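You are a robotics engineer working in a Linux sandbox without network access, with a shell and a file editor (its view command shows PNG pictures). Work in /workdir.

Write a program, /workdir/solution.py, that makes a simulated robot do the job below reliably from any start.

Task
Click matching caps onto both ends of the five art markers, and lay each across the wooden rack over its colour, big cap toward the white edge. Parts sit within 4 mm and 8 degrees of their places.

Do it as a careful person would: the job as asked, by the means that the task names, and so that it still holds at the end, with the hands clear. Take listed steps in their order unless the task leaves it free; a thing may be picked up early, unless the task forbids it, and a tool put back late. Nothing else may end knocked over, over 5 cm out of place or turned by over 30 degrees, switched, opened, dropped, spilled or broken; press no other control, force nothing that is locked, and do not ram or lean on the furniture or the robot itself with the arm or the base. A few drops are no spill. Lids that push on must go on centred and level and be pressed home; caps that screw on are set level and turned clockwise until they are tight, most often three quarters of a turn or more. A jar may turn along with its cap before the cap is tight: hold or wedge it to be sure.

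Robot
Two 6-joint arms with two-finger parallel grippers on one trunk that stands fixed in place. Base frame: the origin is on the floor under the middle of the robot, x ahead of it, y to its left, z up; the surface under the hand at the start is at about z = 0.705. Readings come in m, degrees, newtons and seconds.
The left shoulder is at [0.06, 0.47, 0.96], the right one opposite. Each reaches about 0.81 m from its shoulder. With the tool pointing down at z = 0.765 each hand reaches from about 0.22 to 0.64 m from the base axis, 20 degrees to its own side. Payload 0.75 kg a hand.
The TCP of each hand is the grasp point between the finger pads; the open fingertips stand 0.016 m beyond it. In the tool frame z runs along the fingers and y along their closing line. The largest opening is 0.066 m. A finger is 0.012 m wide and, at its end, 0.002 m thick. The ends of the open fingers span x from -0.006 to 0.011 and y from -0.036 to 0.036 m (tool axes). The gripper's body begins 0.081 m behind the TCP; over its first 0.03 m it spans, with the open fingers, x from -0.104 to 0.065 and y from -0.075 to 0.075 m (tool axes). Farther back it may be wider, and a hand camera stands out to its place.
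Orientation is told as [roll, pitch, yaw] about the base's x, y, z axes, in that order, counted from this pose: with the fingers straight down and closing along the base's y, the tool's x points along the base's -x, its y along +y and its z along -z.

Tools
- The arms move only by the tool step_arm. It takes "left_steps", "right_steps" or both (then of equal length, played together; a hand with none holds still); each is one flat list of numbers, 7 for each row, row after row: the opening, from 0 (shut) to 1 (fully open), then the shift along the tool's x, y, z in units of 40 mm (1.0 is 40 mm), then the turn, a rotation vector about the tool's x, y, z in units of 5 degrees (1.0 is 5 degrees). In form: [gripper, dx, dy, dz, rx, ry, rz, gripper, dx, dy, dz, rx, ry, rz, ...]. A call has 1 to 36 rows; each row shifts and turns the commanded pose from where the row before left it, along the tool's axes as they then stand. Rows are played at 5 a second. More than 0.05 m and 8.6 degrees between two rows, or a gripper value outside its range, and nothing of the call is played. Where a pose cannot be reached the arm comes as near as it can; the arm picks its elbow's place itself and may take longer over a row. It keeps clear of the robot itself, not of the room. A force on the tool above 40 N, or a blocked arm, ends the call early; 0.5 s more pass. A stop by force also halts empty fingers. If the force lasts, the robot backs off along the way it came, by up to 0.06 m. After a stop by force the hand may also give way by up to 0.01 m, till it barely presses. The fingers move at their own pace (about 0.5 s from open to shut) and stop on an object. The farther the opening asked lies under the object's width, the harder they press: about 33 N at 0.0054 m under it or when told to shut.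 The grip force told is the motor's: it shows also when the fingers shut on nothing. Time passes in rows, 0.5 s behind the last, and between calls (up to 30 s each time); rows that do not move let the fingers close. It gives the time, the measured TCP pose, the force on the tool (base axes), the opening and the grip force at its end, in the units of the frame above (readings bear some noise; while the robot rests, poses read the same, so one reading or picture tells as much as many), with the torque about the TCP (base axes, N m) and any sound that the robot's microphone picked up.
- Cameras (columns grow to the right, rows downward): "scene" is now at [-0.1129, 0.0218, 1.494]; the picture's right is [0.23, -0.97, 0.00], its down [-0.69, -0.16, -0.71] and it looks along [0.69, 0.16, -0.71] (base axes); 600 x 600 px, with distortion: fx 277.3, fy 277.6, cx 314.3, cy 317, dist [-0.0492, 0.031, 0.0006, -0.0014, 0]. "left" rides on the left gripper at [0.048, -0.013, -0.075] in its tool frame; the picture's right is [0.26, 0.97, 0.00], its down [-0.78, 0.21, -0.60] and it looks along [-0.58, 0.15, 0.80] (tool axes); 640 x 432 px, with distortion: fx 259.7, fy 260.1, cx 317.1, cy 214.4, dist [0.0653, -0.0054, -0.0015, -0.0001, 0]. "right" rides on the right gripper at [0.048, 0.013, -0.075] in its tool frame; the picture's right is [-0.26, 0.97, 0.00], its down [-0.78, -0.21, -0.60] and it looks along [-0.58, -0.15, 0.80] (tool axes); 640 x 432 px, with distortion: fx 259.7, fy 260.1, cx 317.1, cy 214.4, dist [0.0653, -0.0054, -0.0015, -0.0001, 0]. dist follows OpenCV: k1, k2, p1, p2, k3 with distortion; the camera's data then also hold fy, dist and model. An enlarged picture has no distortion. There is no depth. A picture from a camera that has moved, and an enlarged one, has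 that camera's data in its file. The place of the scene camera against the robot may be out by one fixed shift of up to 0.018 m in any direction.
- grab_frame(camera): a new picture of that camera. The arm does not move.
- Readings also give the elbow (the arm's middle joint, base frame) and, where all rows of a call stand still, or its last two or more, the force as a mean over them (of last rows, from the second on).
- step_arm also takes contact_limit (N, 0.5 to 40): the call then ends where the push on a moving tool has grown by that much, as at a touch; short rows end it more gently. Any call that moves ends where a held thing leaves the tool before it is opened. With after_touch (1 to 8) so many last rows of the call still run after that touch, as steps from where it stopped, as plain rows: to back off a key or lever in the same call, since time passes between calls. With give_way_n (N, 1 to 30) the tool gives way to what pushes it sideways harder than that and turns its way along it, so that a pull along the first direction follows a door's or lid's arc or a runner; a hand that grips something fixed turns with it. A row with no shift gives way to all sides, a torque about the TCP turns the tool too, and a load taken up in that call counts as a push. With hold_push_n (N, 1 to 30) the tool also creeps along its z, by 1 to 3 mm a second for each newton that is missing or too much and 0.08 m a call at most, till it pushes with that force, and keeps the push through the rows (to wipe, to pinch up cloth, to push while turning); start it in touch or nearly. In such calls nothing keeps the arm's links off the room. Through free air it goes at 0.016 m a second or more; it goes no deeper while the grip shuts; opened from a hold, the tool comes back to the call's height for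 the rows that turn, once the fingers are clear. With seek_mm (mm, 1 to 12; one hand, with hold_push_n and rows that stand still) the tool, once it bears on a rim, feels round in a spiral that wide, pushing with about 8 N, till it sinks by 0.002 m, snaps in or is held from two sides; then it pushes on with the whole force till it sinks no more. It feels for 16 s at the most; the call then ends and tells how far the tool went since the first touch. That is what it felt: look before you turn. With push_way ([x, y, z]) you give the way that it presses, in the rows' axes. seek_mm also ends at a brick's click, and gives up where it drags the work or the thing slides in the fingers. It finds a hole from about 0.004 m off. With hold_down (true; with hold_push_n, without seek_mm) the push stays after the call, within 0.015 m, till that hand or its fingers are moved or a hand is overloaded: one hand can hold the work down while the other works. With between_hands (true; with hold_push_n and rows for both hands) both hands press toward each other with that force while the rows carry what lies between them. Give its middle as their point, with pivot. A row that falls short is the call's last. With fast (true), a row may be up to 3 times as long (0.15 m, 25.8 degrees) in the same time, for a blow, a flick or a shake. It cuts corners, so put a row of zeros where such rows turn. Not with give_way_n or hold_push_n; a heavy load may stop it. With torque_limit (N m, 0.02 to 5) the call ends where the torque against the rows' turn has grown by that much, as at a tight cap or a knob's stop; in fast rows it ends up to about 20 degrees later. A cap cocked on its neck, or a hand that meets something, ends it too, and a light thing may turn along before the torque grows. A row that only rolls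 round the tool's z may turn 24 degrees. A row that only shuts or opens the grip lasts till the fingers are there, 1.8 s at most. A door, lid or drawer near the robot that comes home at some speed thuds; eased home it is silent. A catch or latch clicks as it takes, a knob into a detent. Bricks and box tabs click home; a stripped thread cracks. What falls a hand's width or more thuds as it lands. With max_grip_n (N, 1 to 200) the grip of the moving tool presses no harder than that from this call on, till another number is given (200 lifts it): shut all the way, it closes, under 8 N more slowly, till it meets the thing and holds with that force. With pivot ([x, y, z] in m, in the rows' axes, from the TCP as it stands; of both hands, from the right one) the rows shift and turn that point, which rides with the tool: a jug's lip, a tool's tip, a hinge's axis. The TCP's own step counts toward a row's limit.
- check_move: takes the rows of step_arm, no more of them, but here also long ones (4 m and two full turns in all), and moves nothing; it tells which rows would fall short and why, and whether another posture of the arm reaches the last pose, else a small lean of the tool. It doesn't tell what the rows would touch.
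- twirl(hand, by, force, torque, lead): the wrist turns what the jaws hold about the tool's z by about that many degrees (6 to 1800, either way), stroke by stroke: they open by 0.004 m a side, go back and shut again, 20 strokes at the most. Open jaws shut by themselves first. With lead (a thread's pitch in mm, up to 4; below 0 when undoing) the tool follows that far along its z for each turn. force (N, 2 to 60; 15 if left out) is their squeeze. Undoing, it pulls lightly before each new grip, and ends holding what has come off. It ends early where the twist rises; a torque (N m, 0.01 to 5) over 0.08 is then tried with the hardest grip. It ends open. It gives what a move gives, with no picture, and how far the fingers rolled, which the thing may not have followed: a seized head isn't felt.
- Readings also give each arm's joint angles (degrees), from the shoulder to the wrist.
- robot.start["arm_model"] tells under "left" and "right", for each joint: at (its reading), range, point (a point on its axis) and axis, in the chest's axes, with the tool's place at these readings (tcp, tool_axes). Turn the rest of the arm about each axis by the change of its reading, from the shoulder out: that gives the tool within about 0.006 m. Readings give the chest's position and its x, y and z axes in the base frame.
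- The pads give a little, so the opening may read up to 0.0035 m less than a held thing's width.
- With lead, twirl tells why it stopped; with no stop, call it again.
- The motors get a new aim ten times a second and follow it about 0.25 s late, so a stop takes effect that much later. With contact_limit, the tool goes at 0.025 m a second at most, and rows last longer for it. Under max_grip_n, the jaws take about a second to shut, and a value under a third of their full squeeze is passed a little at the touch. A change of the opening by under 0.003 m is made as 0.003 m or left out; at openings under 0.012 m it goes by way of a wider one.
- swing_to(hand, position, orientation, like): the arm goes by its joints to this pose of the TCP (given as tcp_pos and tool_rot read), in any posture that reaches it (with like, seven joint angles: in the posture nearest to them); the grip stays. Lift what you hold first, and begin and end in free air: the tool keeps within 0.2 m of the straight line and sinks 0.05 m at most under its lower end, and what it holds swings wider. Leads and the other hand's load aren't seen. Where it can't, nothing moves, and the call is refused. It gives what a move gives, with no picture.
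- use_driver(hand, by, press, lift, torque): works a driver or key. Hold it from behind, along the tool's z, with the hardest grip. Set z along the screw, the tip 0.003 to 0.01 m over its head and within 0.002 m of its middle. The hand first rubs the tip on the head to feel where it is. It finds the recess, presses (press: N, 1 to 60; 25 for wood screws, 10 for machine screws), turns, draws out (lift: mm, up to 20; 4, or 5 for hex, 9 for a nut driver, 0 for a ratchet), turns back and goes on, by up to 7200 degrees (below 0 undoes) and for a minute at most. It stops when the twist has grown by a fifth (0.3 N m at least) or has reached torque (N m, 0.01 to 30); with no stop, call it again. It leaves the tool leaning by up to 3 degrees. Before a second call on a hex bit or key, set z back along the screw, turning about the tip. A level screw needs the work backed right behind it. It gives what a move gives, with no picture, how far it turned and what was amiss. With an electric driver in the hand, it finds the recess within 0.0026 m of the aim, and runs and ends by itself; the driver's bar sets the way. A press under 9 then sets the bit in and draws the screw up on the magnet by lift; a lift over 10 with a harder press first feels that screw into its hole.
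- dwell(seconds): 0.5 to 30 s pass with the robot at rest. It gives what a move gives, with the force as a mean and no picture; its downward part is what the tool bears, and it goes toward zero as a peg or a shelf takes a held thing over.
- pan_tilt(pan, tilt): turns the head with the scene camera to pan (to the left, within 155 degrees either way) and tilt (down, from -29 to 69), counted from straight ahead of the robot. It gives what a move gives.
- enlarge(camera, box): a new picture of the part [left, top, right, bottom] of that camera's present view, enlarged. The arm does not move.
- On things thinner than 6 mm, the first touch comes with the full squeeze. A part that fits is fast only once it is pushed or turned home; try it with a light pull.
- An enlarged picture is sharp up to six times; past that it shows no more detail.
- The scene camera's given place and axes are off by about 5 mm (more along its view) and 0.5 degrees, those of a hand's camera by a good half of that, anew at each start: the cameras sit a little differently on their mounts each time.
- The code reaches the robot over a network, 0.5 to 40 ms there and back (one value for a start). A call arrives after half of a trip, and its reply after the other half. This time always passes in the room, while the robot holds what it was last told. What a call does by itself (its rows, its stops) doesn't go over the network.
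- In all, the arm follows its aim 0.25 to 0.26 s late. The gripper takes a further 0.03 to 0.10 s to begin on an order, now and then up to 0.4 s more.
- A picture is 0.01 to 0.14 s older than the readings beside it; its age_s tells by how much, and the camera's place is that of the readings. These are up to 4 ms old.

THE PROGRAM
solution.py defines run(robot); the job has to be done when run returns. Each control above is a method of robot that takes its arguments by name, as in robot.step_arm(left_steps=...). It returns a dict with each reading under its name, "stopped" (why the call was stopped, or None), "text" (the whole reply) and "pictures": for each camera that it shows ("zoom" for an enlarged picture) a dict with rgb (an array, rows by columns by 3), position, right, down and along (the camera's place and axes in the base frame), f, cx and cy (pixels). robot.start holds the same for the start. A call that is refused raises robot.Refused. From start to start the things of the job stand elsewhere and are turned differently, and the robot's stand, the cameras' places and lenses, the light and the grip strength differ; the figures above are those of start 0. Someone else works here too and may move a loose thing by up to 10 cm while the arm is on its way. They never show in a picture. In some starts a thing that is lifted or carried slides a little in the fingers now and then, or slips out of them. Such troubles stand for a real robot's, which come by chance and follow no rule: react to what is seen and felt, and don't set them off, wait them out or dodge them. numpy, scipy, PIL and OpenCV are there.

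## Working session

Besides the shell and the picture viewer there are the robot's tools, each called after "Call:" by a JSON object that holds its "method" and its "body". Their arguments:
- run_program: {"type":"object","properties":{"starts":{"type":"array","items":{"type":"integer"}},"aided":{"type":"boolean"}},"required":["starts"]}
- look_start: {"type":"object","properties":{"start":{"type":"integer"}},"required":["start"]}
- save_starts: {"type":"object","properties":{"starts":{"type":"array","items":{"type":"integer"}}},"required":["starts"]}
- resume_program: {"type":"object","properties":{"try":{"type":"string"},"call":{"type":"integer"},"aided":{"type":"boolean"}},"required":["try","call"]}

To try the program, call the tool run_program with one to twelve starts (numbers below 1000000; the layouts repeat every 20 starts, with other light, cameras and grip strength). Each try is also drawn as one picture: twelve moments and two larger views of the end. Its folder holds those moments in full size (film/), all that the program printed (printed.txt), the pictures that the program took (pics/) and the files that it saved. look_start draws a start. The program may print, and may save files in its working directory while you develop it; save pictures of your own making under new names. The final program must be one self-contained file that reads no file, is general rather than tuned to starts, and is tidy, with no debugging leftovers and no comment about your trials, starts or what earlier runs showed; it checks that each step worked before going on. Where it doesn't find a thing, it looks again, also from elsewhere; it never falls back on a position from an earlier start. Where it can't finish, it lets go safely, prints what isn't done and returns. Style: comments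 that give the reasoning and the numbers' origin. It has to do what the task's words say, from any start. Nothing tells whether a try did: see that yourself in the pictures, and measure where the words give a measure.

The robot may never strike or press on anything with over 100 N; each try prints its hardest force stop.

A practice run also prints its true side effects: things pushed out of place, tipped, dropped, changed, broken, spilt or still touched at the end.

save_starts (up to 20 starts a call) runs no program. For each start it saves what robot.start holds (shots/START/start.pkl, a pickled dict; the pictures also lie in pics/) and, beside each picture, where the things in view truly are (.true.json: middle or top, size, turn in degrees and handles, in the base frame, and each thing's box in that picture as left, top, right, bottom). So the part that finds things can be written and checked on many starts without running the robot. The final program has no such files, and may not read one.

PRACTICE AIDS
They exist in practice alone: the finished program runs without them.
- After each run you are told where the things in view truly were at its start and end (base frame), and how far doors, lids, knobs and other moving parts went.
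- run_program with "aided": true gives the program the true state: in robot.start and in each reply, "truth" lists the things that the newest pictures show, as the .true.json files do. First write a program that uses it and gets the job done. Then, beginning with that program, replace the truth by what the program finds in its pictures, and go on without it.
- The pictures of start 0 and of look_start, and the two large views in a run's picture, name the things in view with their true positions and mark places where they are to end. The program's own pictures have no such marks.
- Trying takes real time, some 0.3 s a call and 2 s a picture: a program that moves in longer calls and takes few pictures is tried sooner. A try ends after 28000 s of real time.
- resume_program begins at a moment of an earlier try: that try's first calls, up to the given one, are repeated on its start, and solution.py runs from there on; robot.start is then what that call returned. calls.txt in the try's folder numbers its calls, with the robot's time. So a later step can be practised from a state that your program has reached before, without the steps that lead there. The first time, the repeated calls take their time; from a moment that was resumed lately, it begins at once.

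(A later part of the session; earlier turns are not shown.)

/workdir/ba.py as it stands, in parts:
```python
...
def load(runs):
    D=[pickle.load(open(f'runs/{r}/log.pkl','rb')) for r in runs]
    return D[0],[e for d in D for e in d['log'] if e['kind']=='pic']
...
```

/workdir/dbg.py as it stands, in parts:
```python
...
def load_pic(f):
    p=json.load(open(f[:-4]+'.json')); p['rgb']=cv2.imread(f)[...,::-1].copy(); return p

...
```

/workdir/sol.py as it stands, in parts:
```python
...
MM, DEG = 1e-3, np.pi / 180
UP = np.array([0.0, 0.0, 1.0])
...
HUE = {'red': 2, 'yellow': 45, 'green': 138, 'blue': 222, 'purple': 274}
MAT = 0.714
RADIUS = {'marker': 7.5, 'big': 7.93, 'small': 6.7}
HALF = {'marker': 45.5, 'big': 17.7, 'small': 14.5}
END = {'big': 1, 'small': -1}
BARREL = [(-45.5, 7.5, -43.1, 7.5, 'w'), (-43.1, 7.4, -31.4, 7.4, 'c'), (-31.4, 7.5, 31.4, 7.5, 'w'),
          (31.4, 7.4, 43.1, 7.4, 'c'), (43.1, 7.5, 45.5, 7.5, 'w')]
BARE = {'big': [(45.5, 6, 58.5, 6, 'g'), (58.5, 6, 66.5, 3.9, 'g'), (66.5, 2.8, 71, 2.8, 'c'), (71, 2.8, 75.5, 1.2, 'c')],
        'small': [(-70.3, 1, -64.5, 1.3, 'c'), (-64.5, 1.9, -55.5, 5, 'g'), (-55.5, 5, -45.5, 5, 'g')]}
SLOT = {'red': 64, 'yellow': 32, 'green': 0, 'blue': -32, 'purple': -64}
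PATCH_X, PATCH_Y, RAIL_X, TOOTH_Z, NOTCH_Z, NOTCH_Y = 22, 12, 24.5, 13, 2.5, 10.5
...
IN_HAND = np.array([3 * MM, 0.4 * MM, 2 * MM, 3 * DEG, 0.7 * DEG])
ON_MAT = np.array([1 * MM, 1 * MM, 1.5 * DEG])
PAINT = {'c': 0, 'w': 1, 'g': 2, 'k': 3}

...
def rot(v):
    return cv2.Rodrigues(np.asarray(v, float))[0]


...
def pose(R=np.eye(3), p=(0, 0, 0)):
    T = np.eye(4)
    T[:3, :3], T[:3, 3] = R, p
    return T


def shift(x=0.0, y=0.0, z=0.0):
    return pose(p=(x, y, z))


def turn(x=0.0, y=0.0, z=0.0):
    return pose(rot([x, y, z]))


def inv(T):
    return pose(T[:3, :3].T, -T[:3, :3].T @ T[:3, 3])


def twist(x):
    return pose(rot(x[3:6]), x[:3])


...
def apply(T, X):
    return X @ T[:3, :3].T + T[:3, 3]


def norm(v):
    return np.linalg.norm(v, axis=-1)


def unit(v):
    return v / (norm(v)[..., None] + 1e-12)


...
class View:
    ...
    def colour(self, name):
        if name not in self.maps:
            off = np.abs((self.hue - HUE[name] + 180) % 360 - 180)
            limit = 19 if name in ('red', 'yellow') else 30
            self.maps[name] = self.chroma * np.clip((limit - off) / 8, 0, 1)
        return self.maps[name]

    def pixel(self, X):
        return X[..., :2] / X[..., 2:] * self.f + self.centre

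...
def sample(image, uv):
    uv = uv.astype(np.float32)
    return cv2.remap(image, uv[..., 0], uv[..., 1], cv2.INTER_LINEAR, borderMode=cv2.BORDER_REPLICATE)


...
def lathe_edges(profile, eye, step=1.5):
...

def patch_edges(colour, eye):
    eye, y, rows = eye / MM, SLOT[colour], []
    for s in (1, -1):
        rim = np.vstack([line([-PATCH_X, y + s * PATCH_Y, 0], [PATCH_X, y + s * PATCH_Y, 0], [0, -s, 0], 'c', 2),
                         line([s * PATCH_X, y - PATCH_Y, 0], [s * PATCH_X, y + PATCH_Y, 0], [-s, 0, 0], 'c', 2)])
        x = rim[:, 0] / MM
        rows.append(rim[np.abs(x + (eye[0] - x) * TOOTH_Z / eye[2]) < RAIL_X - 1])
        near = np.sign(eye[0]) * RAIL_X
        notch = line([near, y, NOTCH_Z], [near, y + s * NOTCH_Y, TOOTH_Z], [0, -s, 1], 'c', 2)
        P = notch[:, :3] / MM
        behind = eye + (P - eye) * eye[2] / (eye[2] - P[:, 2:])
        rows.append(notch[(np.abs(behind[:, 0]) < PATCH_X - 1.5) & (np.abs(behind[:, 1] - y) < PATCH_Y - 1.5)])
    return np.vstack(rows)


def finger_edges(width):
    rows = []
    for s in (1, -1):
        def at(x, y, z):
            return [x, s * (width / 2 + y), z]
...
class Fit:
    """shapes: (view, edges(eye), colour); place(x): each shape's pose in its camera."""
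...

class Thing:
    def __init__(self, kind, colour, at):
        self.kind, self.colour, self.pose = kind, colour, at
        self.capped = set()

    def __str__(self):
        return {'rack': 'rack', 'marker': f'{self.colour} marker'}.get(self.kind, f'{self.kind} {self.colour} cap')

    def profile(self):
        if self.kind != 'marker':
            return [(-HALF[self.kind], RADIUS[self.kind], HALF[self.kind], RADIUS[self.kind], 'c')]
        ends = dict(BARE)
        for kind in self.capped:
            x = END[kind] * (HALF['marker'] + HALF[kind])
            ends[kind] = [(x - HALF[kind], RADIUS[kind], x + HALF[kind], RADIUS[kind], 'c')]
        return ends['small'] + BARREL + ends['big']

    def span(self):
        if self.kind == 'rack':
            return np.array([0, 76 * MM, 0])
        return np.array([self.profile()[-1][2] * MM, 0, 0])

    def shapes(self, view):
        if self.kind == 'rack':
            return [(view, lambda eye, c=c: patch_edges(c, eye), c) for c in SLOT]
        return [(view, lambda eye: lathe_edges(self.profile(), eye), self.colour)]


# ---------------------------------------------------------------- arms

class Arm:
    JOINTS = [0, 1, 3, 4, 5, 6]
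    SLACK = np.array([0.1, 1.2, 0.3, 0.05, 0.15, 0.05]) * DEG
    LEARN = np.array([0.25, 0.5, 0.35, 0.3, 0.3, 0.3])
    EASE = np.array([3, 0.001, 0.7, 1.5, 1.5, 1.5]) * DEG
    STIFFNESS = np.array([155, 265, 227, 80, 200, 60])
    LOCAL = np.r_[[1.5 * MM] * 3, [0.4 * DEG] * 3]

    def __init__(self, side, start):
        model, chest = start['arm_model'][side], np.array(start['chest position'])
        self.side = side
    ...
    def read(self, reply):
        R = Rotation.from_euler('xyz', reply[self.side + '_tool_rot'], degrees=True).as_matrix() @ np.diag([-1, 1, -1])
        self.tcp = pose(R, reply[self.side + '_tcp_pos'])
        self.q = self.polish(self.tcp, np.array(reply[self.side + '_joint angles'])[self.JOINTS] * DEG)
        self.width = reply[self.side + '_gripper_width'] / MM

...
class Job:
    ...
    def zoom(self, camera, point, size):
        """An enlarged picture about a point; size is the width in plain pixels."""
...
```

View /workdir/m.png

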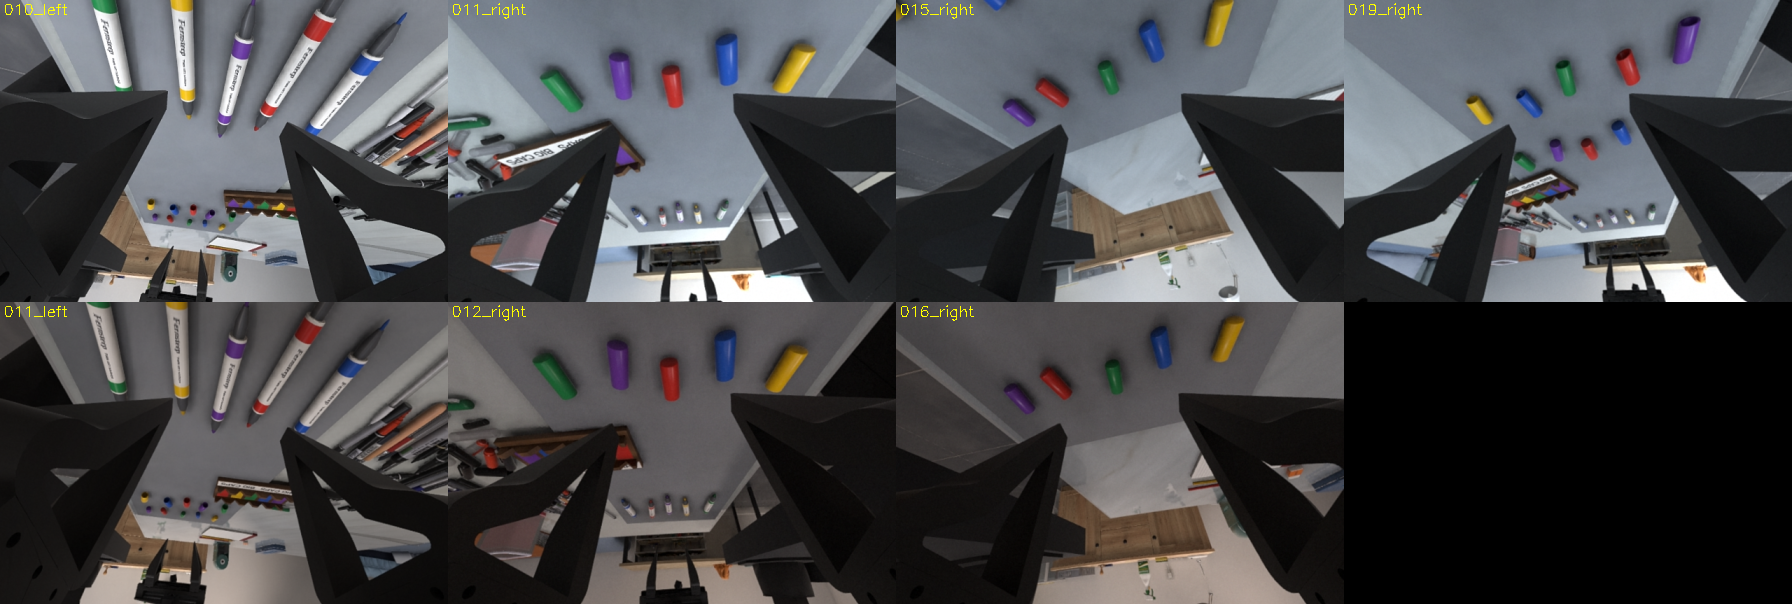

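```bash
cd /workdir && python3 - <<'EOF'
s=open('sol.py').read()
a=s.index('class Thing:'); b=s.index('# ---------------------------------------------------------------- arms')
new='''class Thing:
    def __init__(self, kind, colour, at=None):
        self.kind, self.colour, self.pose = kind, colour, at
        self.has = set()
        self.mouth_seen, self.seen = False, False
        self.play = RACK_PLAY if kind == 'rack' else ON_MAT

    def __str__(self):
        return {'rack': 'rack', 'marker': f'{self.colour} marker'}.get(self.kind, f'{self.kind} {self.colour} cap')

    def profile(self):
        if self.kind != 'marker':
            return [(-HALF[self.kind], RADIUS[self.kind], HALF[self.kind], RADIUS[self.kind], 'c')]
        ends = dict(BARE)
        for kind in self.has:
            x = END[kind] * (HALF['marker'] + HALF[kind])
            ends[kind] = [(x - HALF[kind], RADIUS[kind], x + HALF[kind], RADIUS[kind], 'c')]
        return ends['small'] + BARREL + ends['big']

    def axis(self, count=5):
        """Points along the thing's length, in its own frame."""
        if self.kind == 'rack':
            return np.linspace([0, -76 * MM, 0], [0, 76 * MM, 0], count)
        return np.linspace([self.profile()[0][0] * MM, 0, 0], [self.profile()[-1][2] * MM, 0, 0], count)

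    def spots(self):
        """Places (mm) seen from above, each with a paint that it shows (+1) or doesn't (-1)."""
        if self.kind == 'rack':
            return ([(x, y, c, 1) for c, y in SLOT.items() if c not in self.has for x in (-10, 0, 10)]
                    + [(47, y, 'white', 1) for y in (-48, -16, 16, 48)]
                    + [(x, y, 'wood', 1) for x in (-33, 33) for y in (-48, -16, 16, 48)])
        c, half, r = self.colour, HALF[self.kind], RADIUS[self.kind]
        if self.kind == 'marker':
            return ([(x, y, c, sign) for x in (-37, 37) for y, sign in ((-13, -1), (-4, 1), (0, 1), (4, 1), (13, -1))]
                    + [(x, 0, 'white', 1) for x in (-26, -13, 0, 13, 26)])
        return ([(x, y, c, sign) for x in (4 - half, 0, half - 4) for y, sign in ((-2 * r, -1), (-3, 1), (3, 1), (2 * r, -1))]
                + [(x * (half + r + 2), 0, c, -1) for x in (-1, 1)])

    def shapes(self, view):
        if self.kind == 'rack':
            return [(view, lambda eye, c=c: patch_edges(c, eye, self.has), c) for c in SLOT]
        return [(view, lambda eye: lathe_edges(self.profile(), eye), self.colour)]

    def match(self, view, eye, at, reaches, play=SEARCH):
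        """Fit the thing to one picture from a guess: the share of its edges found, and its pose."""
        shapes = self.shapes(view)
        fit = Fit(shapes, lambda x: [inv(eye) @ at @ twist(x)] * len(shapes), np.maximum(play, self.play), reaches)
        return fit.hits.sum() / max(fit.tried.sum(), 30), at @ twist(fit.x)


class Plan:
    """The table from above, as maps of each paint."""
    CELL = 2 * MM

    def __init__(self, view, eye):
        x, y = np.meshgrid(np.arange(0.16, 0.75, self.CELL), np.arange(-0.5, 0.5, self.CELL), indexing='ij')
        self.points = np.dstack([x, y, np.full(x.shape, MAT + RADIUS['marker'] * MM)])
        uv = view.pixel(apply(inv(eye), self.points))
        paints = {name: (view.colour(name) - 0.15) / 0.3 for name in HUE}
        paints['white'] = (view.luma - 1.1 - view.chroma / 2) / 0.2
        paints['wood'] = np.minimum(view.colour('wood') / 0.15, (0.9 - view.luma) / 0.2)
        self.maps = {name: cv2.GaussianBlur(sample(np.clip(m, 0, 1), uv), (0, 0), 1) for name, m in paints.items()}

    def guesses(self, thing, count=4):
        """The likeliest poses of a thing, by laying its spots over the maps at every place and turn."""
        best, turns = np.full(self.points.shape[:2], -np.inf), np.zeros(self.points.shape[:2])
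        for yaw in np.arange(0, 360 if thing.kind == 'rack' else 180, 6) * DEG:
            R = rot(UP * yaw)[:2, :2] * MM / self.CELL
            score = sum(sign * np.roll(self.maps[paint], -np.round(R @ (x, y)).astype(int), (0, 1))
                        for x, y, paint, sign in thing.spots())
            turns[score > best] = yaw
            best = np.maximum(best, score)
        enough = max(0.75 * best.max(), 0.35 * sum(spot[3] > 0 for spot in thing.spots()))
        for _ in range(count):
            cell = np.unravel_index(best.argmax(), best.shape)
            if best[cell] < enough:
                return
            yield shift(*self.points[cell][:2], MAT + REST[thing.kind] * MM) @ turn(z=turns[cell])
            best[norm(self.points - self.points[cell]) < 15 * MM] = -np.inf


'''
s=s[:a]+new+s[b:]
s=s.replace("""ON_MAT = np.array([1 * MM, 1 * MM, 1.5 * DEG])
""","""UNITS = np.repeat([MM, DEG], 3)
ON_MAT = np.array([1, 1, 0.1, 0.01, 0.1, 1.5]) * UNITS
RACK_PLAY = np.array([1, 1, 1.5, 2, 1, 1]) * UNITS
SEARCH = np.array([6, 6, 0, 0, 0, 10]) * UNITS
REST = {**RADIUS, 'rack': 10}
SEATED = 13.1
""")
s=s.replace("""            off = np.abs((self.hue - HUE[name] + 180) % 360 - 180)
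            limit = 19 if name in ('red', 'yellow') else 30
""","""            off = np.abs((self.hue - HUE.get(name, WOOD_HUE) + 180) % 360 - 180)
            limit = 19 if name in ('red', 'yellow', 'wood') else 30
""")
s=s.replace("MAT = 0.714\n","WOOD_HUE = 27\nMAT = 0.714\n")
s=s.replace("def patch_edges(colour, eye):","def patch_edges(colour, eye, filled):")
s=s.replace("""(np.abs(behind[:, 1] - y) < PATCH_Y - 1.5)])
    return np.vstack(rows)
""","""(np.abs(behind[:, 1] - y) < PATCH_Y - 1.5)])
    rows = np.vstack(rows)
    for other in filled:
        P = rows[:, 1:3] / MM
        ray, to_axis = unit(eye[1:] - P), [SLOT[other], SEATED] - P
        rows = rows[np.abs(ray[:, 0] * to_axis[:, 1] - ray[:, 1] * to_axis[:, 0]) > RADIUS['marker'] + 2]
    return rows
""")
open('sol.py','w').write(s)
EOF
cat > ts.py <<'EOF'
import sys,glob,time
from dbg import *
def mosaic(tiles):
    f,centre=1250,np.array([850,250]); canvas=np.zeros((600,1700,3),np.uint8)
    for t in tiles:
        s=f/t['f']; cv2.warpAffine(t['rgb'],np.c_[s*np.eye(2),centre-s*np.array([t['cx'],t['cy']])],(1700,600),canvas,cv2.INTER_CUBIC,cv2.BORDER_TRANSPARENT)
    return View({**tiles[0],'rgb':canvas,'f':f,'cx':850,'cy':250},'scene')
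if __name__=='__main__':
  for st in map(int,sys.argv[1:]):
    fs=sorted(glob.glob(f'runs/016_start{st}/pics/*zoom.png')); v=mosaic([load_pic(f) for f in fs])
    tr=pickle.load(open(f'runs/016_start{st}/log.pkl','rb'))['lying']
    t0=time.time(); plan=Plan(v,v.pose); print('start',st)
    for T in tr:
        t=Thing(T.kind,T.colour); o=[]
        for g in plan.guesses(t):
            for flip in ((0,1) if t.kind=='marker' else (0,)):
                sh,at=t.match(v,v.pose,g@turn(z=np.pi*flip),(10,5,3))
                o.append(f'{sh:.2f}@{norm(at[:2,3]-T.pose[:2,3])/MM:.0f}')
        print(' ',t,*o,end=';')
    print(time.time()-t0)
EOF
python3 ts.py 0 5 6
```

```text
start 0
  red marker 0.59@3 0.83@3;  big red cap 0.96@3 0.28@292 0.33@244 0.35@130;  small red cap 1.00@5 0.38@125 0.41@392 0.41@535;  yellow marker 0.63@4 0.88@4;  big yellow cap 1.00@4 0.20@251 0.31@234;  small yellow cap 1.00@5 0.35@228;  green marker 0.62@5 0.87@5;  big green cap 0.23@195 0.95@3 0.33@159;  small green cap 1.00@6 0.37@157 0.24@291;  blue marker 0.60@2 0.85@2;  big blue cap 0.96@4 0.23@181 0.35@131;  small blue cap 1.00@6 0.38@120 0.25@243;  purple marker 0.60@4 0.82@4;  big purple cap 0.97@3 0.37@122 0.32@183;  small purple cap 0.94@6 0.50@179 0.27@263;  rack 0.66@2;1.3498404026031494
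start 5
  red marker 0.58@12 0.83@12;  big red cap 1.00@14 0.28@115 0.43@260 0.23@290;  small red cap 0.97@13 0.49@133 0.44@551 0.41@557;  yellow marker 0.60@12 0.83@12;  big yellow cap 1.00@13 0.45@237 0.37@322;  small yellow cap 1.00@15 0.50@229;  green marker 0.60@11 0.85@11;  big green cap 0.99@15 0.59@143 0.28@139;  small green cap 1.00@13 0.51@169;  blue marker 0.59@13 0.81@13;  big blue cap 0.99@14 0.48@216 0.33@129;  small blue cap 1.00@14 0.51@119;  purple marker 0.57@12 0.80@12;  big purple cap 1.00@15 0.43@128 0.33@169;  small purple cap 1.00@12 0.41@192;  rack 0.95@16;1.3979482650756836
start 6
  red marker 0.55@11 0.75@11;  big red cap 0.89@9 0.28@303 0.41@121 0.44@141;  small red cap 1.00@9 0.51@129 0.44@399 0.41@546;  yellow marker 0.53@11 0.74@11;  big yellow cap 0.72@9 0.44@234 0.48@247;  small yellow cap 0.98@9 0.49@221;  green marker 0.55@9 0.73@9;  big green cap 0.51@135 0.87@10 0.41@145;  small green cap 0.84@9 0.49@163 0.50@284;  blue marker 0.57@12 0.77@12;  big blue cap 0.93@10 0.47@268 0.32@133;  small blue cap 0.90@10 0.29@119 0.51@267;  purple marker 0.57@11 0.77@11;  big purple cap 0.48@215 0.93@10 0.31@173;  small purple cap 0.52@193 0.84@8 0.22@395;  rack 0.78@12;1.3942656517028809
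```

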